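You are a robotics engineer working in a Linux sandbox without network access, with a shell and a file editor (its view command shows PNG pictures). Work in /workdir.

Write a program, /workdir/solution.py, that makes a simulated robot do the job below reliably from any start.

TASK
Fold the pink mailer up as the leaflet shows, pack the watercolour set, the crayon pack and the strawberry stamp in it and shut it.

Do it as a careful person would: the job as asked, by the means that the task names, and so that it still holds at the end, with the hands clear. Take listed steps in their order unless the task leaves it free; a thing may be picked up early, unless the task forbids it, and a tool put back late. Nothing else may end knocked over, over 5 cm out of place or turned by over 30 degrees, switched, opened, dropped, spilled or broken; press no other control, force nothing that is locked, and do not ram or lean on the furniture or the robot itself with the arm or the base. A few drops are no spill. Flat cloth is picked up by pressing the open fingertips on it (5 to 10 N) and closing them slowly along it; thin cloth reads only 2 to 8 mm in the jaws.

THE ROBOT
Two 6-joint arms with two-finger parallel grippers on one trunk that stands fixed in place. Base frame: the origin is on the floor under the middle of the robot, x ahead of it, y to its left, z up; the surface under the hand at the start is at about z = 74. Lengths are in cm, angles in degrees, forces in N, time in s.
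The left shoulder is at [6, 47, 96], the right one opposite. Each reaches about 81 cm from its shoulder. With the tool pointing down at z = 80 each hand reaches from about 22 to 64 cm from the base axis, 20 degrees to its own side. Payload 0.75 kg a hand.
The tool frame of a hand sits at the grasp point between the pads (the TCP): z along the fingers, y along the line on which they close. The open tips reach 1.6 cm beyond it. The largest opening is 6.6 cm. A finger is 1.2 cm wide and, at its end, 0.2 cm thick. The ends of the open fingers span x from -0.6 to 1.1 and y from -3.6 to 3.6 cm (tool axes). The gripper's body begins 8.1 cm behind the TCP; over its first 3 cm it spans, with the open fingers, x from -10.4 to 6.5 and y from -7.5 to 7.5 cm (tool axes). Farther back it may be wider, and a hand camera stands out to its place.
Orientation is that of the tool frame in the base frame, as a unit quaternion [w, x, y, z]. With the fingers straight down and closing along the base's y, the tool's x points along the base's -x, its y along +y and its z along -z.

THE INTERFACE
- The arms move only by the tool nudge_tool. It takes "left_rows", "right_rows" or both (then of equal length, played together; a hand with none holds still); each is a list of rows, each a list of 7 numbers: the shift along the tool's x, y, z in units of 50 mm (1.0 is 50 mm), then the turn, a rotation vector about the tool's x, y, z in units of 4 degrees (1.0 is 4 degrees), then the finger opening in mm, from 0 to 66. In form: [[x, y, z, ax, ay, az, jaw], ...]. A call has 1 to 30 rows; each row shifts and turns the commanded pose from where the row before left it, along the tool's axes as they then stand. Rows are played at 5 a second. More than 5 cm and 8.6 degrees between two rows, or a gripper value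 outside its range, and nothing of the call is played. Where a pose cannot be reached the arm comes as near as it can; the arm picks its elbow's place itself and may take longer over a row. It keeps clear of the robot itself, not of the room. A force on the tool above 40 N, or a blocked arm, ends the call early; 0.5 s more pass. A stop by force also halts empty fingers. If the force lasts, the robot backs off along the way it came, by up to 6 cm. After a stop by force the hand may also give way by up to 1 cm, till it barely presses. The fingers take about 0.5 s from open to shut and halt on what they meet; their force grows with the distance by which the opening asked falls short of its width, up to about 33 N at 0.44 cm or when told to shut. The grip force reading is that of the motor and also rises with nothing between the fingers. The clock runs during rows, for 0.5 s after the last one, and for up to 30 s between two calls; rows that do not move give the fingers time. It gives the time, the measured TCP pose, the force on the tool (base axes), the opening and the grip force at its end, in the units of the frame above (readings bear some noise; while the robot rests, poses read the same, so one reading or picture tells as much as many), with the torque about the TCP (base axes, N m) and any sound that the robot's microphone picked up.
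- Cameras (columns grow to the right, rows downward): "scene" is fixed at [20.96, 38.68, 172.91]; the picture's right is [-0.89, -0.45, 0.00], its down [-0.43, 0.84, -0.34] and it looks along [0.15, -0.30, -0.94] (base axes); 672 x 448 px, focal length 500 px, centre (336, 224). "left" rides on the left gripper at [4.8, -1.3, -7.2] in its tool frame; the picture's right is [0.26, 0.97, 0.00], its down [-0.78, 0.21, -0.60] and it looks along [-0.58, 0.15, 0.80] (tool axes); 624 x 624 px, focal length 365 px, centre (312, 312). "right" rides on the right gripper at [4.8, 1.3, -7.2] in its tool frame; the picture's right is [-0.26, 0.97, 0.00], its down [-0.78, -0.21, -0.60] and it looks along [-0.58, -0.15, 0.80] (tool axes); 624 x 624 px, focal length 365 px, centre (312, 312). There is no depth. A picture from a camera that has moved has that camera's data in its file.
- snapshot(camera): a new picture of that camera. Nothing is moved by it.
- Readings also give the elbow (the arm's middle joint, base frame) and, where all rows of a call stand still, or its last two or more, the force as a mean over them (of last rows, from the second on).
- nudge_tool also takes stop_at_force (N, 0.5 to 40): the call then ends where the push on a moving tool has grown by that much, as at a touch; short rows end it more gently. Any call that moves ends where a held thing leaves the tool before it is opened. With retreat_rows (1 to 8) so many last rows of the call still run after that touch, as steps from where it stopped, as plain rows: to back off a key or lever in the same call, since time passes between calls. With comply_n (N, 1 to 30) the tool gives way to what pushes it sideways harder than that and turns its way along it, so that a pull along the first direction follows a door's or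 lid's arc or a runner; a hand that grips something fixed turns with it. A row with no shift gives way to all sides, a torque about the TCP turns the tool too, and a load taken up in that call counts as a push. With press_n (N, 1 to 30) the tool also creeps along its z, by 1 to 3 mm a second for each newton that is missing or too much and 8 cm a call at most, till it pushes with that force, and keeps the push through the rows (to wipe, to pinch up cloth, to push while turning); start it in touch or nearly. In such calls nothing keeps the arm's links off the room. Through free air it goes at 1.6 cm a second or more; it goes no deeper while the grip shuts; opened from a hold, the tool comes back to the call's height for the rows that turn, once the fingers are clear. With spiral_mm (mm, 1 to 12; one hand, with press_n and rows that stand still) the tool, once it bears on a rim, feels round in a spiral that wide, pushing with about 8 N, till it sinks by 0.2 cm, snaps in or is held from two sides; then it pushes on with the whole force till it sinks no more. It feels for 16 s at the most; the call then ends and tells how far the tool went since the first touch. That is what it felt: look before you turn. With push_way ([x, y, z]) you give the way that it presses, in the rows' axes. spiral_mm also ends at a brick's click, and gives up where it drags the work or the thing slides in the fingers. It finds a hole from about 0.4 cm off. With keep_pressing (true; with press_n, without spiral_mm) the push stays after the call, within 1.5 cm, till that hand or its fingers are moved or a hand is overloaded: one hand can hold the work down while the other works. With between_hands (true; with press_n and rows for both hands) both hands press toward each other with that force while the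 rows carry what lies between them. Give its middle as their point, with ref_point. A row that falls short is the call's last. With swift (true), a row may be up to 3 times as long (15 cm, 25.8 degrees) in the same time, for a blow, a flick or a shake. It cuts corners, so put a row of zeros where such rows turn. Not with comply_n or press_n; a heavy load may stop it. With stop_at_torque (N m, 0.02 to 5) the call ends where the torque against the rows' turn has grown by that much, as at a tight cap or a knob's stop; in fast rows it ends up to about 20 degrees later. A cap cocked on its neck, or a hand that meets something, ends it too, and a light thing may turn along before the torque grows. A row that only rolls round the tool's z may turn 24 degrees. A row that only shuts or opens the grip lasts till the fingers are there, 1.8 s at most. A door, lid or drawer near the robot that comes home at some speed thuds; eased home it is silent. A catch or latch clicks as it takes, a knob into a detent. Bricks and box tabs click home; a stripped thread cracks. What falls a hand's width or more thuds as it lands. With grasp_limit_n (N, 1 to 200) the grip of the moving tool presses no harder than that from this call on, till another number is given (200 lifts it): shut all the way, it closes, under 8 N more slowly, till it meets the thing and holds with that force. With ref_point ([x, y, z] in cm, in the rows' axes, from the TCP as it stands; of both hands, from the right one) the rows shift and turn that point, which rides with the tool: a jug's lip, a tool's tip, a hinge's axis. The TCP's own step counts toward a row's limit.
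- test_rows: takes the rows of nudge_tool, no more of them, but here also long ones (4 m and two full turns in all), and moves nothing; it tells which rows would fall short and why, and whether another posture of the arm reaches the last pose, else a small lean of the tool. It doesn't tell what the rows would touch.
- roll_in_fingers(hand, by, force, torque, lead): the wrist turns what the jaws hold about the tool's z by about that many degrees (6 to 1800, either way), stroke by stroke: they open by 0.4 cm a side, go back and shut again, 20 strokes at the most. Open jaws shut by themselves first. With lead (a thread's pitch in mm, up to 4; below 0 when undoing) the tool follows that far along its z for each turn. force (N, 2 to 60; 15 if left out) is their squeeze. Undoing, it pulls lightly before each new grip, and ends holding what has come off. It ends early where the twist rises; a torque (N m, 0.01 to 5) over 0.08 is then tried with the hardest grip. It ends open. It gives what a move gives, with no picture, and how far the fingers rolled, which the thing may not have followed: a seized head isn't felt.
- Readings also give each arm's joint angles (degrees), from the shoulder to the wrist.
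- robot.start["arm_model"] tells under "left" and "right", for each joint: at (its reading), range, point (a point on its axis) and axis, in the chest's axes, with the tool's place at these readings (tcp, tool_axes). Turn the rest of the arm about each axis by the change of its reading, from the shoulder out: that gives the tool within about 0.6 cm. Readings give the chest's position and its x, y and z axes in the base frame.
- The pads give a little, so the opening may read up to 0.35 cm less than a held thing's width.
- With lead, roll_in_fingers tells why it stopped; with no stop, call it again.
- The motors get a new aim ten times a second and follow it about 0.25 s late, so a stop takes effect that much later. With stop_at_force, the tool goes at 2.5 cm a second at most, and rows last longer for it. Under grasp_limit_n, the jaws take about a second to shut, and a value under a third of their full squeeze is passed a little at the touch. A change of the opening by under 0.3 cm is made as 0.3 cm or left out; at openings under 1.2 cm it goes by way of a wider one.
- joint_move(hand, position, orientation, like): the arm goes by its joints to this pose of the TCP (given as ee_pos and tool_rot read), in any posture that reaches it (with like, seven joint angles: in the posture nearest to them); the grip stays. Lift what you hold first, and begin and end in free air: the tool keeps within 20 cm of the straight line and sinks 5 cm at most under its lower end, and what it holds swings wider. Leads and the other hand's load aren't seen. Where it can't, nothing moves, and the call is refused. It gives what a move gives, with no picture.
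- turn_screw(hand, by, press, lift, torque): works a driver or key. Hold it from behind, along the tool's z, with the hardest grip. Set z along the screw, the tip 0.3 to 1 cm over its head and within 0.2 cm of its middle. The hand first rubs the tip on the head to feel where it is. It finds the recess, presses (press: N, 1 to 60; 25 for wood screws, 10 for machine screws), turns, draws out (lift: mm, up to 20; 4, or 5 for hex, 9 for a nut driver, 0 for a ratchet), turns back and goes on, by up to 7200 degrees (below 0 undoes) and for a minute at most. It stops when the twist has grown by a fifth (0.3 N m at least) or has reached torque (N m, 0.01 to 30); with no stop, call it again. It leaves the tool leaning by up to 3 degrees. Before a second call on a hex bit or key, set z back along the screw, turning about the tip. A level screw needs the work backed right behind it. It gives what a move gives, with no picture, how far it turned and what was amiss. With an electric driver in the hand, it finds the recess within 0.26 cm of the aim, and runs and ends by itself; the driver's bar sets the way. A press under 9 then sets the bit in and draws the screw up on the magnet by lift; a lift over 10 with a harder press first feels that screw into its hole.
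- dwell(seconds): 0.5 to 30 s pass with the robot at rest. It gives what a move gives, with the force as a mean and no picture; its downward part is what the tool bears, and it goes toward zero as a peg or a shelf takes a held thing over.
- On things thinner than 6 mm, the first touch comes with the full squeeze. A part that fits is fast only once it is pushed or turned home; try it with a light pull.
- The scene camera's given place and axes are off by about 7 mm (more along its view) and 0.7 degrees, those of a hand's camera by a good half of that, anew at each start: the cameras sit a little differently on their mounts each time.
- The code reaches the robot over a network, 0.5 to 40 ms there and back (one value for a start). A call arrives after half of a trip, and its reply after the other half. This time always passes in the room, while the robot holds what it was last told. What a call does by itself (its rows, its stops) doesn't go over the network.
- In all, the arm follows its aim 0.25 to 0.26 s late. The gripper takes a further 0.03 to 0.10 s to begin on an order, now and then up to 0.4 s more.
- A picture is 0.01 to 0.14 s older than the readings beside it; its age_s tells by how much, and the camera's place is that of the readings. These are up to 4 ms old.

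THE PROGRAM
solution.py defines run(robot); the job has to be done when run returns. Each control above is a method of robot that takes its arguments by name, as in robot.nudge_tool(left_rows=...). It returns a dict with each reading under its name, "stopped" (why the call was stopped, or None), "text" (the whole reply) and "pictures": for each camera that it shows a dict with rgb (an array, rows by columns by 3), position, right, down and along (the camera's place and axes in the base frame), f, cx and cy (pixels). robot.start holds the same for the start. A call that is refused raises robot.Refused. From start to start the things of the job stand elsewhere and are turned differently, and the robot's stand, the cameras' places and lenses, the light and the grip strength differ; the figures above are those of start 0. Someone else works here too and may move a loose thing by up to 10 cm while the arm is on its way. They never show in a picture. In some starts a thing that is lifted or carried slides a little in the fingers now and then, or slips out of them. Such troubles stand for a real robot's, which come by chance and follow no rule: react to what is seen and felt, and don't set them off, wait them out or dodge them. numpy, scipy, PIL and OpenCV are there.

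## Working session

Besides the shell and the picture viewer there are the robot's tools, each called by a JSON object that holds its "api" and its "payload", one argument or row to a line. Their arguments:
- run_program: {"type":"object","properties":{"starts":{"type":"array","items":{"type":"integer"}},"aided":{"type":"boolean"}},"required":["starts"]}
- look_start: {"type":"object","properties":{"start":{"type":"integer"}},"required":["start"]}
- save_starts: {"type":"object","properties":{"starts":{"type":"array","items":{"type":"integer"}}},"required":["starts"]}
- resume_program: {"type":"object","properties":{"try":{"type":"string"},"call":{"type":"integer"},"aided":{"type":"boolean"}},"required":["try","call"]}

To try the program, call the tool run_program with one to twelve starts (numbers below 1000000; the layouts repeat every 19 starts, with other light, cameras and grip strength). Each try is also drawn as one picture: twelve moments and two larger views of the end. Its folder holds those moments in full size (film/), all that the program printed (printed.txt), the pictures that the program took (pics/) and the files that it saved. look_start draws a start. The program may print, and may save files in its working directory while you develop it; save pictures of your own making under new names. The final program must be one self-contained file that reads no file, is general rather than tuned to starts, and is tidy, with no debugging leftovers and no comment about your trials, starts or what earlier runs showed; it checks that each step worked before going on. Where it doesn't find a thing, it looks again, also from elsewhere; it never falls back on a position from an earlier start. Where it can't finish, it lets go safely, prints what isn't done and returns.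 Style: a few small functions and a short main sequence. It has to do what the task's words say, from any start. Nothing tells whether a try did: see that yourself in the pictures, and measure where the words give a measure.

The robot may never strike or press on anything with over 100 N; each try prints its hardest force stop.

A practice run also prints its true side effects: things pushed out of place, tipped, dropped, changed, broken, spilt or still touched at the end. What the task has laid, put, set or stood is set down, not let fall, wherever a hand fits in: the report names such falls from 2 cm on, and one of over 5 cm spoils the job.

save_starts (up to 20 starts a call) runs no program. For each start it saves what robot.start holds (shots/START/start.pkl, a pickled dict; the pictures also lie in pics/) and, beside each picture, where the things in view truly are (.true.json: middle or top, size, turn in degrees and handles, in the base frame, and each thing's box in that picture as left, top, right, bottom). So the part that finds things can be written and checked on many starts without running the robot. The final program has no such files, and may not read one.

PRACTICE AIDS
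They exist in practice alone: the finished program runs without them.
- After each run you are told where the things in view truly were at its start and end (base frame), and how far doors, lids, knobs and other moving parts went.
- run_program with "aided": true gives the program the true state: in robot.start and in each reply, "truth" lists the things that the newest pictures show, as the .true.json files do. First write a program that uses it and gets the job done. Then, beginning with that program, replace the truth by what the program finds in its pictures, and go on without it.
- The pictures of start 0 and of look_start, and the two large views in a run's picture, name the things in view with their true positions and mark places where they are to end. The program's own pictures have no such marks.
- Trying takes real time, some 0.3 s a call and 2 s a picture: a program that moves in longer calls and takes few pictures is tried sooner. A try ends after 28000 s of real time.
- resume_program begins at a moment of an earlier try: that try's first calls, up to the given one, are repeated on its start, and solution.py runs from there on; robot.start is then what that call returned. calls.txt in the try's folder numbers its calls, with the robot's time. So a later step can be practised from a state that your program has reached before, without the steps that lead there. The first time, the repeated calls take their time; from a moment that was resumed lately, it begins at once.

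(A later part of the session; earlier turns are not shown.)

```bash
cd /workdir; cat src/a_head.py src/b_arm.py
```

```text
"""Fold the pink mailer, pack the three things from the board in it and shut it.

Lengths are in cm and angles in degrees. The mailer's frame has its origin on the table under the middle of the
bottom panel, u (first axis) toward the lid, v to the left and w up.
"""
import re
from contextlib import contextmanager, suppress
from typing import NamedTuple

import cv2
import numpy as np
from scipy.ndimage import map_coordinates
from scipy.optimize import least_squares
from scipy.spatial.transform import Rotation

X, Y, Z = np.eye(3)
SIDE = {"left": 1, "right": -1}
TABLE = 74.0


class Trouble(Exception):
    """A step did not work."""


def vec(*values):
    return np.array(values, float)


def unit(v):
    return np.asarray(v, float) / np.linalg.norm(v)


def sin(angle):
    return np.sin(np.radians(angle))


def cos(angle):
    return np.cos(np.radians(angle))


def wrap(angle, period=360.0):
    return (angle + period / 2) % period - period / 2


def rot(axis, angle):
    """Rotation matrix about a unit axis."""
    x, y, z = axis
    k = np.array([[0, -z, y], [z, 0, -x], [-y, x, 0]])
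    return np.eye(3) + sin(angle) * k + (1 - cos(angle)) * k @ k


def from_rotvec(v):
    return Rotation.from_rotvec(v, degrees=True).as_matrix()


def to_rotvec(matrix):
    return Rotation.from_matrix(matrix).as_rotvec(degrees=True)


def axes(z, y):
    """Tool axes with the fingers along z, closing as nearly along y as possible."""
    z = unit(z)
    y = unit(y - z * np.dot(y, z))
    return np.column_stack([np.cross(y, z), y, z])


def leaning(heading, lean):
    """The direction of fingers that lean this far from straight down, the tips leading toward `heading`."""
    return vec(cos(heading) * sin(lean), sin(heading) * sin(lean), -cos(lean))


def level(heading):
    return vec(cos(heading), sin(heading), 0)

# ---------------------------------------------------------------- arms

UPPER_ARM, ELBOW_BEND, FOREARM, WRIST_TO_TCP = 30.59, 11.23, 30.0, 19.98
WRIST_AXES = np.array([[0, 0, 1], [0, 1, 0], [-1, 0, 0.0]])
JOINT_LOW, JOINT_HIGH = vec(-60, -60, 20, -170, 8, -171), vec(120, 68, 160, 170, 122, 171)
STIFFNESS = vec(135, 135, 165, 40, 70, 40)  # of the joints, N m per radian
OPEN, SHUT = 66.0, 0.0
HAND_OUTLINE = np.array([(x, y * s, -8.1) for x, y in ((6.5, 3), (2.3, 7.5), (-2.3, 7.5), (-10.4, 2.6)) for s in (1, -1)])
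PARKED = vec(-3, 0, 101, 24, 83, -102)  # joint readings with the hand out of the way, its camera toward the mailer
CHEST = 17.8  # x of the robot's front


def forward(side, q):
    """TCP position and tool axes at these six joint angles."""
    turn = rot(Z, -side * q[0])
    p = vec(6, 47 * side, 96) + turn @ rot(Y, q[1] + ELBOW_BEND) @ Z * UPPER_ARM
    turn = turn @ rot(Y, q[1] + q[2] - 90)
    p = p + turn[:, 0] * FOREARM
    turn = turn @ rot(X, -side * q[3]) @ rot(Y, q[4]) @ rot(X, -side * q[5])
    return p + turn[:, 0] * WRIST_TO_TCP, turn @ WRIST_AXES


def inverse(side, p, tool):
    """Joint angles for a TCP pose, or None where it is out of reach."""
    w = p - tool[:, 2] * WRIST_TO_TCP - vec(6, 47 * side, 96)
    d = np.linalg.norm(w)
    if not 10 < d < UPPER_ARM + FOREARM - 0.01:
        return None
    heading = np.degrees(np.arctan2(w[1], w[0]))
    shoulder = np.degrees(np.arctan2(np.hypot(w[0], w[1]), w[2])
                          - np.arccos((d * d + UPPER_ARM ** 2 - FOREARM ** 2) / (2 * d * UPPER_ARM)))
    elbow = 180 - np.degrees(np.arccos((UPPER_ARM ** 2 + FOREARM ** 2 - d * d) / (2 * UPPER_ARM * FOREARM)))
    m = (rot(Z, heading) @ rot(Y, shoulder + elbow - 90)).T @ tool @ WRIST_AXES.T
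    roll, pitch, spin = np.degrees([np.arctan2(m[1, 0], -m[2, 0]), np.arccos(np.clip(m[0, 0], -1, 1)),
                                    np.arctan2(m[0, 1], m[0, 2])])
    return vec(-side * heading, shoulder - ELBOW_BEND, elbow + ELBOW_BEND, -side * roll, pitch, -side * spin)


def lag(side, q, way):
    """How far each joint stays behind its command, by weight and by friction, having last moved that way."""
    p, tool = forward(side, q)
    reach = np.linalg.norm((p - 14 * tool[:, 2])[:2] - (6, 47 * side))
    return vec(0.18, 0.0245 * reach, 0.55, 0.15, 0.25, 0.2) * way - vec(0, 0.031 * reach, 0.3, 0, 0, 0)


def wind_up(side, q, push):
    """How far each joint's command has to lead for the fingertips to push with this force."""
    poses = [forward(side, q + step) for step in np.vstack([np.zeros(6), np.eye(6)])]
    tips = np.array([p + 1.6 * tool[:, 2] for p, tool in poses])
    return np.degrees(np.degrees((tips[1:] - tips[0]) / 100) @ push / STIFFNESS)


class Pose(NamedTuple):
    """A TCP position, tool axes, an opening in mm, and the force that the hand is to exert there."""
    p: np.ndarray
    tool: np.ndarray
    jaw: float
    push: np.ndarray = np.zeros(3)

    def shifted(self, way):
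        return self._replace(p=self.p + way, push=np.zeros(3))

    def backed(self, distance):
        return self.shifted(-distance * self.tool[:, 2])

    def toward(self, other, share):
        p, jaw, push = (self[i] + (other[i] - self[i]) * share for i in (0, 2, 3))
        return Pose(p, self.tool @ from_rotvec(to_rotvec(self.tool.T @ other.tool) * share), jaw, push)

    def rows_to(self, other, step):
        return 1 + int(max(np.linalg.norm(other.p - self.p) / step, abs(other.jaw - self.jaw) / 16,
                           np.linalg.norm(to_rotvec(self.tool.T @ other.tool)) / 4,
                           np.linalg.norm((other.push - self.push) * (1, 1, 0.3))))


class Arm:
    """One arm: its calibration, where it is meant to be and what it was last told."""

    def __init__(self, name, reading):
        self.name, self.side = name, SIDE[name]
        self.offset = np.zeros(6)  # true joint angles minus read ones
        self.mount = np.zeros(6)  # shift and turn of the camera on its mount
        self.sag = np.zeros(3)  # commanded place minus the one reached, apart from friction
        self.vigour = 1.0  # share of a planned push that is made; less after an overload
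        self.jaw = OPEN
        self.update(reading)
        self.restart()

    def restart(self):
        """Carry on from where the arm stands."""
        self.aim = self.drive = self.read.copy()
        self.push = np.zeros(3)
        self.trail = np.zeros(6)  # -1 to 1: the way each joint last moved
        self.told = forward(self.side, self.read + lag(self.side, self.read, 0))

    def update(self, reading):
        self.read = np.delete(reading[self.name + "_joint angles"], 2)
        self.width = reading[self.name + "_grip_width"]
        self.force = np.array(reading[self.name + "_force"])

    def pose(self):
        """Where the TCP truly is."""
        return forward(self.side, self.read + self.offset)

    def goal(self):
        """Where the TCP is meant to be."""
        return Pose(*forward(self.side, self.aim + self.offset), self.jaw, self.push)

    def parked(self):
        return np.allclose(self.aim, PARKED, atol=3)

    def learn(self):
        self.sag = np.clip(self.sag + self.goal()[0] - self.pose()[0], -1, 1)

    def joints(self, p, tool):
        """The joint readings at which the TCP truly has this pose, or None."""
        q = inverse(self.side, p, tool)
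        if q is None:
            return None
        q = q - self.offset
        return q if np.all((q > JOINT_LOW) & (q < JOINT_HIGH)) else None

    def at_ease(self, pose):
        """Whether the hand takes this pose well within its reach and clear of the robot's front."""
        q, wrist = self.joints(pose.p, pose.tool), pose.backed(WRIST_TO_TCP).p - (6, 47 * self.side, 96)
        return (q is not None and abs(q[5]) < 160 and np.linalg.norm(wrist) < 56.5
                and (pose.p + HAND_OUTLINE @ pose.tool.T)[:, 0].min() > CHEST + 1)

    def row(self, q, jaw, push):
        """The row that takes the arm on to the joint readings q, with its friction made up for."""
        p, tool = forward(self.side, q)
        drive = inverse(self.side, p + self.sag, tool)
        drive = q if drive is None or np.abs(drive - q).max() > 20 else drive
        drive = drive + wind_up(self.side, q, push * self.vigour) if push.any() else drive
        self.trail = np.clip(self.trail + (drive - self.drive) / 0.25, -1, 1)
        self.aim, self.drive, self.jaw, self.push = q, drive, jaw, push
        p, tool = forward(self.side, drive + lag(self.side, drive, self.trail))
        p0, tool0 = self.told
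        shift, swing = p - p0, to_rotvec(tool0.T @ tool)
        share = 1 / max(1, np.linalg.norm(shift) / 4.9, np.linalg.norm(swing) / 8.4)
        self.told = p0 + shift * share, tool0 @ from_rotvec(swing * share)
        return [float(x) for x in (*tool0.T @ shift * share / 5, *swing * share / 4, jaw)]

    def reach(self, p, tool):
        q = self.joints(p, tool)
        if q is None:
            raise Trouble(f"the {self.name} hand can't reach {np.round(p, 1)}")
        return q

    def sweep(self, q, jaw):
        """Joint readings and openings, row by row, on the way to q by the joints."""
        poses = [forward(self.side, self.aim + (q - self.aim) * t) for t in np.linspace(0, 1, 13)]
        n = 12 * max(max(np.linalg.norm(b[0] - a[0]) / 2.8, np.linalg.norm(to_rotvec(a[1].T @ b[1])) / 6.0)
                     for a, b in zip(poses, poses[1:]))
        return [(self.aim + (q - self.aim) * t, jaw, np.zeros(3)) for t in np.linspace(0, 1, int(n) + 2)[1:]]


class Rig:
    """The robot with both arms and the scene camera's calibration."""

    def __init__(self, robot):
        self.robot = robot
        self.left, self.right = self.arms = [Arm(name, robot.start) for name in SIDE]
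        self.scene_mount = np.zeros(6)
        self.clicks = 0  # heard so far
        self.align()

    def other(self, arm):
        return self.right if arm is self.left else self.left

    def play(self, tracks, **options):
        """Play {arm: track} together. Card that gives way in the jaws ends a call too; then the rest is played anew."""
        n, done = max(len(track) for track in tracks.values()), 0
        tracks = {arm: track + track[-1:] * (n - len(track)) for arm, track in tracks.items()}
        while done < n:
            rows = {f"{arm.name}_rows": [arm.row(*step) for step in track[done:done + 30]] for arm, track in tracks.items()}
            self.update(self.robot.nudge_tool(**rows, **options))
            stop = self.reply["stopped"] or ("out of reach" in self.reply["text"] and "a hand fell short")
            if not stop:
                done += 30
                continue
            print("STOP", stop[:90], self.left.force, self.right.force)  #DEV
            tracks = {arm: tracks.get(arm) or [(arm.aim, arm.jaw, arm.push)] * n for arm in self.arms}
            self.align()
            if "held thing" not in stop:
                for arm in self.arms:
                    arm.vigour *= 0.8 if f"({arm.name} hand)" in stop else 1
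                raise Trouble(stop)
            done += max(int(re.search(r"row (\d+)", stop)[1]) - 1, 1)

    def update(self, reply):
        self.reply = reply
        self.clicks += reply["text"].count("click")
        for arm in self.arms:
            arm.update(reply)

    def move(self, paths, step=1.0, **options):
        """Take each arm of {arm: poses} along straight lines through its poses, all in step."""
        tracks, last = {arm: [] for arm in paths}, {arm: arm.goal() for arm in paths}
        for stage in zip(*paths.values()):
            n = max(last[arm].rows_to(pose, step) for arm, pose in zip(paths, stage))
            for arm, pose in zip(paths, stage):
                between = [last[arm].toward(pose, share) for share in np.arange(1, n + 1) / n]
                tracks[arm] += [(arm.reach(p, tool), jaw, push) for p, tool, jaw, push in between]
                last[arm] = pose
        for arm, track in tracks.items():
            if np.abs(np.diff([arm.aim] + [row[0] for row in track], axis=0)).max() > 40:
                raise Trouble(f"the {arm.name} wrist would have to flip")
        self.play(tracks, **options)

    def approach(self, paths, step=1.5):
        """Go by the joints to the first pose and on through the others, in free air; learn where the hands rest."""
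        for arm in paths:
            arm.sag = np.zeros(3)
        self.play({arm: arm.sweep(arm.reach(*poses[0][:2]), poses[0].jaw) for arm, poses in paths.items()})
        self.move({arm: poses[1:] for arm, poses in paths.items()}, step)
        for arm in paths:
            arm.learn()

    def wait(self, seconds):
        self.update(self.robot.dwell(seconds=seconds))

    def align(self):
        """Name the hands' present poses outright, so that later rows add to a command that is known."""
        for arm in self.arms:
            arm.restart()
        for arm in self.arms:
            p, tool = arm.told
            with suppress(self.robot.Refused):
                self.update(self.robot.joint_move(
                    hand=arm.name, position=p.tolist(), like=np.insert(arm.read, 2, 0).tolist(),
                    orientation=np.roll(Rotation.from_matrix(tool).as_quat(), 1).tolist()))
                print("  aligned", arm.name, (forward(arm.side, arm.read)[0] - forward(arm.side, arm.aim)[0]).round(1), self.reply["time_s"], self.reply["stopped"])  #DEV
```

```bash
cd /workdir; cat src/d_setup.py src/h_main.py
```

```text
# ---------------------------------------------------------------- getting ready and looking

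PLACE = ("x", "y", "yaw")


def park(rig, *arms):
    rig.play({arm: arm.sweep(PARKED, OPEN) for arm in arms})


def way_out(arm, pose):
    """Poses that lead the hand back from this one and out to its own side, in front of the lid."""
    back = pose.backed(12 if pose.tool[2, 2] > -0.95 else 7).shifted(Z)
    return [back, back.shifted(vec(-3, 9 * arm.side, 3))]


def back_off(rig, *arms):
    """Take the hands off whatever they hold or press on."""
    paths = {}
    for arm in arms:
        if not arm.parked():
            loose = arm.goal().shifted(0)._replace(jaw=arm.jaw or min(10 * arm.width + 28, OPEN))
            paths[arm] = [loose, loose, loose.shifted(1.5 * Z), *way_out(arm, loose)]
    for count in (5, 4, 3):
        with suppress(Trouble):
            return paths and rig.move({arm: path[:count] for arm, path in paths.items()}, 1.5)


def let_go(rig, *arms):
    busy = [arm for arm in arms if not arm.parked()]
    if busy:
        back_off(rig, *busy)
        park(rig, *busy)


@contextmanager
def attempt(rig):
    """Where the steps within run into trouble, say so and take both hands away."""
    try:
        yield
    except Trouble as trouble:
        print("Starting over:", trouble)
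        failed(rig, trouble)  #DEV
        let_go(rig, *rig.arms)


def viewpoint(arm, target, heading, lean, facing, distance):
    """Joint readings at which the hand's camera, turned toward `facing`, looks at the target; or None."""
    tool = axes(leaning(heading, lean), rot(Z, facing) @ Y)
    mirror = vec(1, arm.side, 1)
    p = target - tool @ (CAMERA_AXES[:, 2] * mirror * distance + CAMERA_PLACE * mirror)
    return arm.joints(p, tool) if p[2] > TABLE + 8 and min(p[0], p[0] - 14 * tool[0, 2]) > 30 else None


def survey(rig, arm, mailer, count=7):
    """Pictures of the flat blank from postures that differ as much as possible."""
    origin, turn = mailer.frame()
    target = origin + turn @ vec(6, 0, 0)
    options = [viewpoint(arm, target, heading, lean, facing, distance)
               for heading in range(0, 360, 45) for lean in (10, 25, 40) for facing in range(0, 360, 30)
               for distance in (24, 30, 36)]
    options = np.array([q for q in options if q is not None and abs(q[3]) < 60 and 30 < q[4] and abs(q[5]) < 150
                        and (forward(arm.side, q)[1] @ CAMERA_AXES[:, 2])[2] < -0.75 and forward(arm.side, q)[0][0] < 50])
    weight = vec(2, 1, 1, 1.5, 1, 0.5)
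    chosen = [options[np.argmin(np.abs((options - options.mean(0)) * weight).sum(1))]]
    while len(chosen) < count:
        chosen.append(options[np.argmax(np.min([np.linalg.norm((options - q) * weight, axis=1) for q in chosen], 0))])
    views = []
    for q in sorted(chosen, key=lambda q: -q[5]) + [PARKED]:
        rig.play({arm: arm.sweep(q, OPEN)})
        views.append(View(rig, arm))
    return views


def get_ready(rig):
    """Find the blank and calibrate arms and cameras on it."""
    for _ in range(3):
        park(rig, *rig.arms)
        scene = View(rig)
        mailer = find_blank(scene) or find_blank(View(rig, rig.left)) or find_blank(View(rig, rig.right))
        if mailer:
            fit_mailer([scene], mailer, {"x": 2, "y": 2, "yaw": 3}, (8, 4))
            views = [scene] + survey(rig, rig.left, mailer) + survey(rig, rig.right, mailer)
            moved = np.sum(scene.votes() * View(rig).votes() < 0) > 0.1 * scene.silhouette(mailer).sum()
            print("changed", np.sum(scene.votes() * View(rig).votes() < 0) / scene.silhouette(mailer).sum())  #DEV
            if not moved and calibrate(rig, mailer, views):
                return mailer
    raise Trouble("the flat mailer can't be made out")


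def look(rig, mailer, *creases):
    """Update the mailer's place and folds from the scene camera and those of parked hands; `creases` may be anywhere."""
    views = [View(rig)] + [View(rig, arm) for arm in rig.arms if arm.parked()]
    record(rig, mailer, views, creases)  #DEV
    seek(views[0], mailer)
    spread = {name: 6 for name in mailer.loose if mailer.state[name] or name in creases}
    scan(views, mailer, {name: np.arange(-12, 112, 6) for name in spread if name in creases})
    spread.update(x=0.6, y=0.6, yaw=1.5)
    for steps in (np.arange(-3, 4), np.arange(-2, 3) / 2):
        scan(views, mailer, {name: mailer.state[name] + steps * step for name, step in spread.items()})
    errors = fit_mailer(views, mailer, spread, (8, 5, 4))
    report(rig, mailer, views, errors, [k for k in spread if k in PANELS])  #DEV


# ---------------------------------------------------------------- the job

EAR_IN = 62
# Places (x, y, yaw) of the mailer at which both hands reach what they need.
FOR_WING, FOR_WALLS, FOR_RIGHT, FOR_LEFT = (28.5, 12.5, -6), (41, 12.5, -1), (35, 11.5, -6), (42, 0.5, 15)
FOR_PACKING, FOR_LID = (32, 0, 25), (39, 0, 0)

# Where, with which hand, what to do, and how far which creases have to stay folded after it.
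FOLDING = (
    (FOR_WING, "left", pry_wing, {("wing", 1): 38}),
    (FOR_WING, "left", start_back_wall, {"back": 28}),
    (FOR_WALLS, "left", pry_front_wall, {"front": 12}),
    (FOR_WALLS, "left", push_front_wall, {"front": 74}),
    (FOR_WALLS, "left", swing_back_wall, {"back": 70}),
    (FOR_WALLS, "left", turn_ears, {("front ear", 1): EAR_IN, ("back ear", 1): EAR_IN}),
    (FOR_WALLS, "right", turn_ears, {("front ear", -1): EAR_IN, ("back ear", -1): EAR_IN}),
    (FOR_RIGHT, "right", kink_flap, {("inner", -1): 11}),
    (FOR_RIGHT, "right", lift_flap, {("outer", -1): 18}),
    (FOR_RIGHT, "right", roll_side, {("outer", -1): 80, ("inner", -1): 80, ("tabs", -1): 2}),
    (FOR_LEFT, "left", kink_flap, {("inner", 1): 11}),
    (FOR_LEFT, "left", lift_flap, {("outer", 1): 18}),
    (FOR_LEFT, "left", roll_side, {("outer", 1): 80, ("inner", 1): 80, ("tabs", 1): 2}))
SHUTTING = (
    (FOR_LID, "left", fold_wing, {("wing", 1): 84}),
    (FOR_LID, "right", crease_tuck, {"tuck": 45}),
    (FOR_LID, "right", fold_wing, {("wing", -1): 84}),
    (FOR_LID, "right", close_lid, {"lid": 84}))


def fold(rig, mailer, place, hand, action, wanted):
    """Do one step of the leaflet, again if need be, till the cameras show that it holds."""
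    arm = getattr(rig, hand)
    rig.left.vigour = rig.right.vigour = 1.0
    for tries in range(5):
        if all(mailer.state[name] >= angle for name, angle in wanted.items()):
            return
        if tries == 4:
            raise Trouble(f"{action.__name__.replace('_', ' ')} with the {hand} hand doesn't work")
        with attempt(rig):
            bring(rig, mailer, place)
            back_off(rig, arm)
            action(rig, arm, mailer)
            park(rig, arm)
        look(rig, mailer, *wanted)


def run(robot):
    rig, left_to_do = Rig(robot), "folding, packing and shutting"
    try:
        mailer = get_ready(rig)
        for step in FOLDING:
            fold(rig, mailer, *step)
        left_to_do = "packing and shutting"
        for thing in THINGS:
            pack(rig, mailer, thing)
        left_to_do = "shutting"
        for step in SHUTTING:
            fold(rig, mailer, *step)
        print("The mailer is folded, packed and shut.")
    except (Trouble, robot.Refused) as trouble:
        print(f"Not done: {left_to_do}, because {trouble}")
    with suppress(Trouble, robot.Refused):
        let_go(rig, *rig.arms)
```

```bash
cd /workdir; cat src/e_fold.py
```

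```text
# ---------------------------------------------------------------- holding and moving the mailer

CLEAR_OF_LID = -1.5  # u at which an upright hand's camera misses the lid
FRICTION = 0.55  # of card on the table
TOLERANCE = (1.3, 1.3, 4.5)  # of the mailer's place


def take_hold(rig, arm, free, contact, step):
    """Bring a hand through poses in free air and on into touch, unless it's there already."""
    if np.linalg.norm(contact[-1].p - arm.goal().p) > 1.5:
        back_off(rig, arm)
        rig.approach({arm: free})
        rig.move({arm: contact}, step)


def hold(rig, arm, mailer, spot, lean=45, jaw=20):
    """Press the mailer on the table at (u, v), the hand leaning out to its own side."""
    pose = mailer.touch((*spot, CARD), leaning(-90 * arm.side, lean), X * arm.side, jaw, 0, -10 * Z)
    take_hold(rig, arm, [*way_out(arm, pose)[::-1], pose.shifted(Z)], [pose.shifted(0), pose], 0.5)


def hold_bottom(rig, arm, mailer):
    hold(rig, arm, mailer, (-0.6, -4.5 + 2 * arm.side), 32, 52)


def hold_ears(rig, mailer):
    """Lay the left hand's fingers across the two left ears and draw these together, which raises front and back wall."""
    def across(height, jaw=OPEN, load=0, u=0.35):
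        return mailer.touch((u, 8.6 - load / 25, height), leaning(-93, 72), X, jaw, 0, -load * Z)

    take_hold(rig, rig.left, [across(13).backed(5), across(8.2)],
              [across(6.9), across(6.6, OPEN, 3), across(6.3, 48, 5, 0.2), across(5.95, 34, 6, 0.05)], 0.3)


def set_walls(rig, mailer, angle, tolerance):
    """Bring front and back wall to this angle by the held ears: the hand's roll levels them, its opening moves both."""
    arm = rig.left
    for _ in range(8):
        front, back = wall_angles(View(rig, arm), mailer)
        if max(abs(front - angle), abs(back - angle)) < tolerance:
            return
        pose, wider = arm.goal(), np.clip(front + back - 2 * angle, -12, 12)
        rolled = pose._replace(tool=pose.tool @ rot(Z, np.clip((back - front) * 24 / pose.jaw, -10, 10)))
        wider = np.sign(wider) * max(abs(wider), 3.2) * (abs(wider) > tolerance)
        if not 12 < pose.jaw + wider < OPEN or abs(rolled.tool[2, 1]) > sin(30):
            break
        rig.move({arm: [rolled, *[rolled._replace(p=pose.p + 0.04 * wider * Z, jaw=pose.jaw + wider)] * 2]})
    raise Trouble("front and back wall can't be stood upright")


def bear_down(rig, arm, mailer, load=10):
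    """Lay the fingers across a side wall and press on it."""
    def across(height, push=0):
        return mailer.touch((-2.5, 8.5 * arm.side, height), leaning(-90 * arm.side, 60), X * arm.side, 20, 0, -push * Z)

    take_hold(rig, arm, [across(10).backed(8), across(7.5)], [across(6.3), across(6, load), across(6, load)], 0.7)


def astride(arm, mailer, height, jaw, load=0):
    """The pose with the fingers on both sides of a wall: the right hand's on the right wall, the left's on the front wall."""
    spot, across = ((CLEAR_OF_LID, -10.45), -Y) if arm.side < 0 else ((-7, 4.5), X)
    return mailer.touch((*spot, height), -Z, across, jaw, 0, -load * Z)


def grip_wall(rig, arm, mailer):
    """Take a wall in the hand and hold the mailer down by it."""
    above, around = astride(arm, mailer, 10, 40), astride(arm, mailer, 4.5, 40)
    take_hold(rig, arm, [above.shifted(vec(-4, -6, 4) if arm.side < 0 else 4 * Y + 4 * Z), above],
              [around, *[around._replace(jaw=SHUT)] * 3, astride(arm, mailer, 4.5, SHUT, 10 if arm.side < 0 else 3)], 1)


def carry(rig, mailer, goal):
    """Slide the mailer to (x, y, yaw) by its right wall or, where that is unfinished or out of reach, by its front wall."""
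    by_right = "front" not in mailer.loose and rig.right.joints(*astride(rig.right, mailer, 11, 40)[:2]) is not None
    arm = rig.right if by_right else rig.left
    let_go(rig, rig.other(arm))
    grip_wall(rig, arm, mailer)
    rig.move({arm: [astride(arm, mailer, 4.5, SHUT, 3)]})
    mailer.state.update(zip(PLACE, goal))
    rig.move({arm: [astride(arm, mailer, 4.5, SHUT, load) for load in (3, 10 if by_right else 3)]})
    if not by_right:
        let_go(rig, arm)


def slide(rig, mailer, goal, load=7):
    """Slide the mailer to (x, y, yaw) with both hands' fingertips, each on the first spot that it can follow."""
    def dragging(arm, spot):
        frames = (mailer.but(dict(zip(PLACE, place))).frame() for place in places)
        points = np.array([origin + turn @ vec(spot[0], spot[1] * arm.side, CARD - TABLE) for origin, turn in frames])
        headings = np.degrees(np.arctan2(points[:, 1] - 47 * arm.side, points[:, 0] - 30))
        return [Mailer(0, 0, 0).touch(point, leaning(heading, 42), level(heading + 90), 12, 0,
                                      load * (FRICTION * way / max(np.linalg.norm(way), 0.1) - Z))
                for point, heading, way in zip(points, headings, np.gradient(points, axis=0))]

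    spots = [(1, 15)] if mailer.state["back"] > 15 else [(9, 14), (2, 16), (12, 7), (21, 7), (-3, 22)]
    places = np.linspace([mailer.state[name] for name in PLACE], goal, 7)
    paths = {arm: max((dragging(arm, spot) for spot in spots), key=lambda path: all(map(arm.at_ease, path)))
             for arm in rig.arms}
    back_off(rig, *rig.arms)
    rig.approach({arm: [*way_out(arm, path[0])[::-1], path[0].shifted(Z)] for arm, path in paths.items()})
    rig.move({arm: [path[0].shifted(0), path[0]._replace(push=-load * Z)] for arm, path in paths.items()}, 0.5)
    rig.move(paths)
    where(rig, mailer, "slid")  #DEV
    mailer.state.update(zip(PLACE, goal))
    let_go(rig, *rig.arms)


def bring(rig, mailer, goal):
    """See to it that the mailer lies at (x, y, yaw)."""
    for _ in range(5):
        if np.all(np.abs(np.subtract([mailer.state[name] for name in PLACE], goal)) < TOLERANCE):
            return
        (slide if mailer.state["outer", -1] < 15 else carry)(rig, mailer, goal)
        look(rig, mailer)
    raise Trouble("the mailer doesn't slide into place")


# ---------------------------------------------------------------- folding

class Lever:
    """Poses in which the trailing finger of an open hand pries up a panel by its edge."""

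    def __init__(self, mailer, name, edge, aside=0, finger=1):
        _, hinge, axis, _ = PANELS[name]
        self.mailer, self.out, self.finger = mailer, np.cross(Z, axis), finger
        self.start = max(mailer.state[name], 0)
        self.radius = (vec(*edge, 0) - hinge) @ self.out
        self.hinge = vec(*edge, 0) - self.radius * self.out
        self.fingers = rot(self.out, aside) @ (-cos(8) * Z - sin(8) * self.out)

    def at(self, angle, below=0.0, squeeze=0.0, down=0.0, off=0.0):
        """With the edge at this angle, the fingertip lower than it and `off` farther out, squeezing along the panel."""
        way, normal = cos(angle) * self.out + sin(angle) * Z, cos(angle) * Z - sin(angle) * self.out
        point = self.hinge + self.radius * way + below * self.fingers + off * self.out
        lift = 2 * normal if squeeze and not down else 0
        return self.mailer.touch(point, self.fingers, self.out * self.finger, OPEN, self.finger, lift - squeeze * way - down * Z)

    def pry(self, rig, arm, end):
        """Take up the edge and raise it. Off the table only the friction of a hard squeeze can do that."""
        start = self.start if self.start > 6 else 0
        below, held = min(self.radius * sin(start), 1.5), rig.other(arm).goal()
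        down, squeeze = (4, 8) if below < 0.6 else (0, 5)
        rig.approach({arm: [self.at(start, -12, off=-3), self.at(start, -3, off=-0.5),
                            self.at(start, min(below, self.radius * sin(start) - 1.2), off=1)]})
        stroke = [self.at(start, below, 0, down, 0.7), self.at(start, below, squeeze, down)] + [
            self.at(angle, below, np.interp(angle, (45, 80), (squeeze, 1))) for angle in np.linspace(start, end, 13)[1:]]
        rig.move({arm: stroke, rig.other(arm): [held._replace(push=held.push * Z - pose.push * (0.25, 0.25, 0))
                                                for pose in stroke]}, 0.4)
        rig.wait(2)

    def leave(self, rig, arm, angle):
        """Let the panel spring back from this angle and go up."""
        rig.move({arm: [self.at(0.8 * angle, 1), self.at(0.5 * angle, 1, off=1), self.at(0.5 * angle, -3, off=0.5),
                        self.at(0.5 * angle, -10, off=-3)]})


def pry_wing(rig, arm, mailer):
    """Pry the left wing up, to serve as a handle for the lid and the back wall."""
    lever = Lever(mailer, ("wing", 1), (20.5, 15.53))
    end = 40 if lever.start < 8 else 85
    hold(rig, rig.right, mailer, (19.5, -7.5))
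    lever.pry(rig, arm, end)
    lever.leave(rig, arm, end)


def swing_back_wall(rig, arm, mailer, angle=148):
    """Take the left wing and swing the lid with the back wall up to this angle."""
    start, wing, lid = mailer.state["back"], max(mailer.state["wing", 1], 14), mailer.state["lid"]

    def grip(back, jaw=SHUT, lead=0, bend=0):
        left = np.interp(back, (start, start + 55), (1, 0))
        swung = mailer.but({"back": back, "lid": lid * left, ("wing", 1): wing * left + bend})
        pose = swung.pinch(("wing", 1), (22, 14), -Y, Z, jaw)
        return pose._replace(tool=rot(mailer.frame()[1][:, 1], lead) @ pose.tool)

    hold(rig, rig.right, mailer, (4.5, -19))
    rig.approach({arm: [grip(start, 40).backed(10), grip(start, 40).backed(4)]})
    rig.move({arm: [grip(start, 40), *[grip(start)] * 3]})
    rig.move({arm: [grip(back, SHUT, -8) for back in np.linspace(start, angle, 20)[1:]]}, 0.8)
    rig.wait(6)
    rest, wing = 0.55 * angle, wing * (angle < 120)
    rig.move({arm: [grip(back) for back in np.linspace(angle, rest + 20, 6)]})
    if not wing:  # the handle isn't needed any more: bend it flat again, out of the side flap's way
        rig.move({arm: [grip(rest + 20, bend=bend) for bend in (-14, -28)]})
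        rig.wait(2)
    rig.move({arm: [grip(rest), grip(rest, 45), grip(rest, 45).backed(8)]})
    mailer.state.update({"back": rest, "lid": 4, ("wing", 1): 16 if wing else 4})


def start_back_wall(rig, arm, mailer):
    swing_back_wall(rig, arm, mailer, 105)


def pry_front_wall(rig, arm, mailer):
    lever = Lever(mailer, "front", (-13.3, -3.5))
    end = 40 if lever.start < 8 else 85
    hold(rig, rig.right, mailer, (2, -6.5))
    lever.pry(rig, arm, end)
    lever.leave(rig, arm, end)


def push_front_wall(rig, arm, mailer):
    """Push the front wall so far over that it stays upright."""
    lever = Lever(mailer, "front", (-13.3, -2.3), 21)
    hold(rig, rig.right, mailer, (2.5, -9.5))
    lever.pry(rig, arm, 143)
    rig.wait(4)
    rig.move({arm: [lever.at(angle, 1.5) for angle in (120, 100, 80, 65)] + [lever.at(65, -7)]})
    mailer.state.update({"front": 84, ("front ear", 1): -9, ("front ear", -1): -9})


def turn_ear(rig, arm, mailer, wall, angle=148):
    """Push an ear round its crease with one finger of the open hand, well past square."""
    ear, end = (wall + " ear", arm.side), 1 if wall == "back" else -1

    def push(turned, off=0.4):
        state = {ear: turned, wall: np.interp(turned, (0, 90), (mailer.state[wall], 90))}
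        turn, shift = mailer.but({**dict.fromkeys(PLACE, 0), **state}).placements()[ear]
        point = shift + turn @ vec(8.8 * end, 14.8 * arm.side, -off) - TABLE * Z
        heading = arm.side * np.interp(turned, (-20, 0, 40, 140), (-78, -92, -92, -84 + 8 * end))
        lean = 42 if wall == "back" else np.interp(turned, (-20, 60), (22, 42))
        return mailer.touch(point, leaning(heading, lean), level(heading - 90), OPEN, -arm.side * end)

    start, off = (0, 3) if wall == "back" else (-20, 3.5)  # pushing the front wall over bends its ears outward
    if mailer.state[ear] > 45:
        start, off = 35, 1.5
    rig.approach({arm: [push(start, off).backed(10), push(start, off)]})
    rig.move({arm: [push(turned) for turned in np.linspace(start, angle, 13)]}, 0.8)
    rig.wait(4)
    rig.move({arm: [push(turned) for turned in np.linspace(angle, 70, 6)] + [push(70).backed(10)]})
    mailer.state[ear] = 82


def turn_ears(rig, arm, mailer):
    hold_bottom(rig, rig.other(arm), mailer)
    for wall in ("front", "back"):
        if mailer.state[wall + " ear", arm.side] < EAR_IN:
            turn_ear(rig, arm, mailer, wall)


def push_ears(rig, arm, mailer):
    """Nudge both ears of a side in with the open hand, lest they stand over the side flap."""
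    def beside(v, w=3.4):
        return mailer.touch((0, v * arm.side, w), leaning(0, 13), X * arm.side, 34)

    rig.approach({arm: [beside(18, 11), beside(14.5)]})
    rig.move({arm: [beside(9.4), beside(9.4), beside(13), beside(18, 11)]}, 0.7)


def hold_for_flap(rig, arm, mailer):
    if arm is rig.right:
        hold_bottom(rig, rig.left, mailer)
    else:
        grip_wall(rig, rig.right, mailer)


def kink_flap(rig, arm, mailer):
    """Pry up the inner wall at the end of a side flap, so that its edge stays off the table."""
    lever = Lever(mailer, ("inner", arm.side), (-1, 24.87 * arm.side), 0, arm.side)
    hold_for_flap(rig, arm, mailer)
    lever.pry(rig, arm, 55)
    lever.leave(rig, arm, 55)
    mailer.state["inner", arm.side] = 20


def lift_flap(rig, arm, mailer):
    """Slip the lower finger of the open hand under a side flap and stand it up."""
    def under(angle, radius=11.5):
        point = -1, arm.side * (HALF_WIDTH + radius * cos(angle)), 0.25 + radius * sin(angle)
        return mailer.touch(point, leaning(-90 * arm.side, np.interp(angle, (0, 40), (44, 55))), Y, OPEN, arm.side)

    hold_for_flap(rig, arm, mailer)
    if arm is rig.left:  # holding these ears down may have spread them
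        push_ears(rig, arm, mailer)
        truth(rig, "ears", None)  #DEV
    rig.approach({arm: [under(30, 21), under(5, 15.2)]})
    rig.move({arm: [under(0, 14.6), under(0, 12.6)]}, 0.5)
    rig.move({arm: [under(angle) for angle in range(10, 91, 10)]}, 0.7)
    rig.wait(2)
    rig.move({arm: [under(80), under(60), under(40, 14), under(40, 22)]})
    mailer.state["outer", arm.side] = 36


def seat_tabs(rig, arm, mailer, pose):
    """Squeeze a rolled wall, then draw it down through a light grip, till its tabs click."""
    heard = rig.clicks
    for squeeze in (6, 6, 5, 8):
        if arm is rig.right:
            set_walls(rig, mailer, 88.3, 2)
        rig.move({arm: [pose(9.8, 1.7, 0, 13), *[pose(10.45, 1.7, 0, SHUT)] * 3]}, 0.3)
        truth(rig, "squeezed", arm); where(rig, rig.m, "", arm)  #DEV
        if arm.width < 0.6:
            raise Trouble("the fingers missed the side wall")
        with suppress(Trouble):
            rig.move({arm: [pose(10.45, 1.7, 0, SHUT)] * 2 + [pose(10.45, 0.7, 0, SHUT)._replace(push=-2 * squeeze * Z)] * 3},
                     0.2, grasp_limit_n=squeeze)
        truth(rig, "seated", arm); where(rig, rig.m, "", arm)  #DEV
        rig.move({arm: [pose(9.7, 0.7, 0, 15)] * 2}, grasp_limit_n=200)
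        if rig.clicks > heard:
            return


def roll_over(rig, arm, mailer):
    """One finger rolls the inner wall over the ears and pushes its foot home; the other keeps the outer wall upright."""
    s = arm.side

    def pose(v, w, lean, jaw):  # v and w are those of the leading fingertip
        return mailer.touch((CLEAR_OF_LID, v * s, w), leaning(-90 * s, lean), -Y, jaw, s)

    def poses(*path):
        return [pose(*point) for point in path]

    if mailer.state["top", s] + mailer.state["inner", s] > 75:  # it has been rolled and has sprung back
        rig.approach({arm: poses((20, 15, 28, 66), (14, 8.6, 28, 66))})
        over = poses((9, 8.4, 28, 66), (7.2, 8, 26, 56))
    else:
        rig.approach({arm: poses((26, 15, 16, 30), (25.5, 5, 16, 30))})
        rig.move({arm: poses((22.5, 5.2, 16, 40), (19.5, 7, 19, 55), (16.5, 8.6, 22, 66))}, 0.8)
        if globals().get("VERBOSE"): truth(rig, "up", None); where(rig, mailer, "")  #DEV
        over = poses((13, 9.6, 26, 66), (10.3, 9.7, 26, 66), (8.8, 9.2, 24, 60), (7.8, 8, 20, 50))
    rig.move({arm: over}, 0.5)
    if globals().get("VERBOSE"): truth(rig, "over", None); where(rig, mailer, "")  #DEV
    if arm is rig.right:  # only now, when the flap is past the lid's wing
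        set_walls(rig, mailer, 87.8, 1.6)
    rig.move({arm: poses((7.6, 6.6, 15, 42), (7.7, 5.2, 10, 37), (7.8, 4, 5, 35), (7.4, 1.3, 0, 38))}, 0.5)
    mailer.state.update({("outer", s): 52, ("top", s): 45, ("inner", s): 65})
    truth(rig, "low", arm); where(rig, mailer, "", arm)  #DEV
    seat_tabs(rig, arm, mailer, pose)
    rig.move({arm: poses((7.3, 1.6, 3, 42), (7.3, 3.6, 10, 46), (6.8, 6, 22, 58), (7, 8.8, 26, 66), (9, 12, 26, 66))}, 0.7)


def roll_side(rig, arm, mailer):
    """Make a side wall; it holds once its tabs have clicked."""
    s, heard = arm.side, rig.clicks
    if mailer.state["outer", s] < 18:  # it has been flattened again
        lift_flap(rig, arm, mailer)
    if arm is rig.right:
        hold_ears(rig, mailer)
        set_walls(rig, mailer, 82.5, 2.5)
    else:
        grip_wall(rig, rig.right, mailer)
    if globals().get("VERBOSE"): truth(rig, "held", None); where(rig, mailer, "")  #DEV
    if mailer.state["outer", s] > 80:  # its tabs stick halfway
        bear_down(rig, arm, mailer, 14)
        back_off(rig, arm)
    if rig.clicks == heard:
        roll_over(rig, arm, mailer)
    if rig.clicks > heard:
        locked = {"front": 88, "back": 88, **{(name, s): 90 for name in ("outer", "top", "inner", "front ear", "back ear")}}
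        mailer.state.update({**locked, ("tabs", s): 2})
        mailer.loose = [name for name in mailer.loose if name not in locked]
        bear_down(rig, arm, mailer, 14)
    back_off(rig, arm)
```

```bash
cd /workdir; cat src/g_shut.py
```

```text
# ---------------------------------------------------------------- shutting

def crease_tuck(rig, arm, mailer, angle=112):
    """Pinch the tuck flap from the side and roll it over."""
    def grip(turned, jaw=SHUT):
        return mailer.but({"tuck": turned}).pinch("tuck", (29.1, 8.3 * arm.side), level(-100 * arm.side), Z * arm.side, jaw)

    start, rest = mailer.state["tuck"], 0.52 * angle
    bear_down(rig, rig.other(arm), mailer)
    rig.approach({arm: [grip(start, 50).backed(12), grip(start, 50).backed(5)]})
    rig.move({arm: [grip(start, 50), *[grip(start)] * 3]})
    rig.move({arm: [grip(turned) for turned in np.linspace(start, angle, 9)]})
    rig.wait(2)
    rig.move({arm: [grip(turned) for turned in np.linspace(angle, rest, 4)] + [grip(rest, 40), grip(rest, 40).backed(10)]})
    mailer.state["tuck"] = rest


def fold_wing(rig, arm, mailer, angle=168):
    """Push a wing round with the front finger till the jaws squeeze it against the lid."""
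    s = arm.side

    def push(turned, off=0.15):
        turn, shift = mailer.but({**dict.fromkeys(PLACE, 0), ("wing", s): turned}).placements()["wing", s]
        point = shift + turn @ vec(18.8, 14 * s, -off * (turned < 140)) - TABLE * Z
        return mailer.touch(point, leaning(-90 * s, 78), -X * s, np.interp(turned, (110, 180), (OPEN, 5)), s)

    start = np.clip(mailer.state["wing", s] - 10, 0, 70)
    bear_down(rig, rig.other(arm), mailer)
    rig.approach({arm: [push(start, 2).backed(12), push(start, 2).backed(4)]})
    rig.move({arm: [push(start, 2)] + [push(turned) for turned in np.linspace(start, angle, 14)]}, 0.7)
    rig.wait(4)
    rig.move({arm: [push(turned) for turned in np.linspace(angle, 80, 7)] + [push(80).backed(10)]})
    mailer.state["wing", s] = 92


def close_lid(rig, arm, mailer):
    """Squeeze the corner of lid and tuck flap from the side, lead the flap in behind the front wall and press the lid home."""
    s, inward = arm.side, -arm.side * mailer.frame()[1][:, 1]

    def corner(lid, tuck, off=0.0, load=0.0):
        placed = mailer.but({"lid": lid, "tuck": tuck}).placements()
        on_flap, apex, on_lid = (placed[name][1] + placed[name][0] @ vec(u, 7.3 * s, 0)
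                                 for name, u in (("tuck", 29.5), ("lid", 26.15), ("lid", 22.8)))
        into = unit(on_flap + on_lid - 2 * apex)
        tool = axes(cos(23) * inward + sin(23) * into, (on_flap - on_lid) * s)
        return Pose((on_flap + on_lid) / 2 - off * into - tool @ vec(-0.35, 0, 1.6), tool,
                    min(10 * np.linalg.norm(on_flap - on_lid), OPEN), -load * Z)

    def on_top(height, load=0):
        return mailer.touch((-2.5, 7.3 * s, height), leaning(-90 * s, 58), -X * s, OPEN, -s, (0, 0, -load))

    lid, tuck = mailer.state["lid"], mailer.state["tuck"]
    let_go(rig, rig.other(arm))
    rig.approach({arm: [corner(lid, tuck, 2).backed(8), corner(lid, tuck, 1.5)]})
    rig.move({arm: [corner(lid, tuck), corner(lid, 80, 0, 1.5), corner(lid + 3, 100, 0, 3), corner(lid + 8, 113, 0, 3)]}, 0.4)
    truth(rig, "wrapped", None); where(rig, mailer, rig.reply.get("right_finger_force"), arm)  #DEV
    rig.move({arm: [corner(angle, 113, 0, 2.5) for angle in np.linspace(lid + 8, 50, 6)]}, 0.6)
    truth(rig, "over", None); where(rig, mailer, rig.reply.get("right_finger_force"), arm)  #DEV
    rig.move({arm: [corner(angle, 115, 0, 2.5)._replace(jaw=27) for angle in (50, 50, 50, 60, 72)]}, 0.5, grasp_limit_n=6)
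    truth(rig, "in", None); where(rig, mailer, "", arm)  #DEV
    rig.move({arm: [on_top(9.2, 1.5)]}, 0.4, grasp_limit_n=200)
    truth(rig, "taken", None); where(rig, mailer, "", arm)  #DEV
    rig.move({arm: [on_top(7.1, 2), on_top(7, 7)]}, 0.4)
    rig.wait(8)
    truth(rig, "pressed", None); where(rig, mailer, "", arm)  #DEV
    rig.move({arm: [on_top(7.3), on_top(10), on_top(16).backed(8)]})
    mailer.state.update(lid=90, tuck=90)
```

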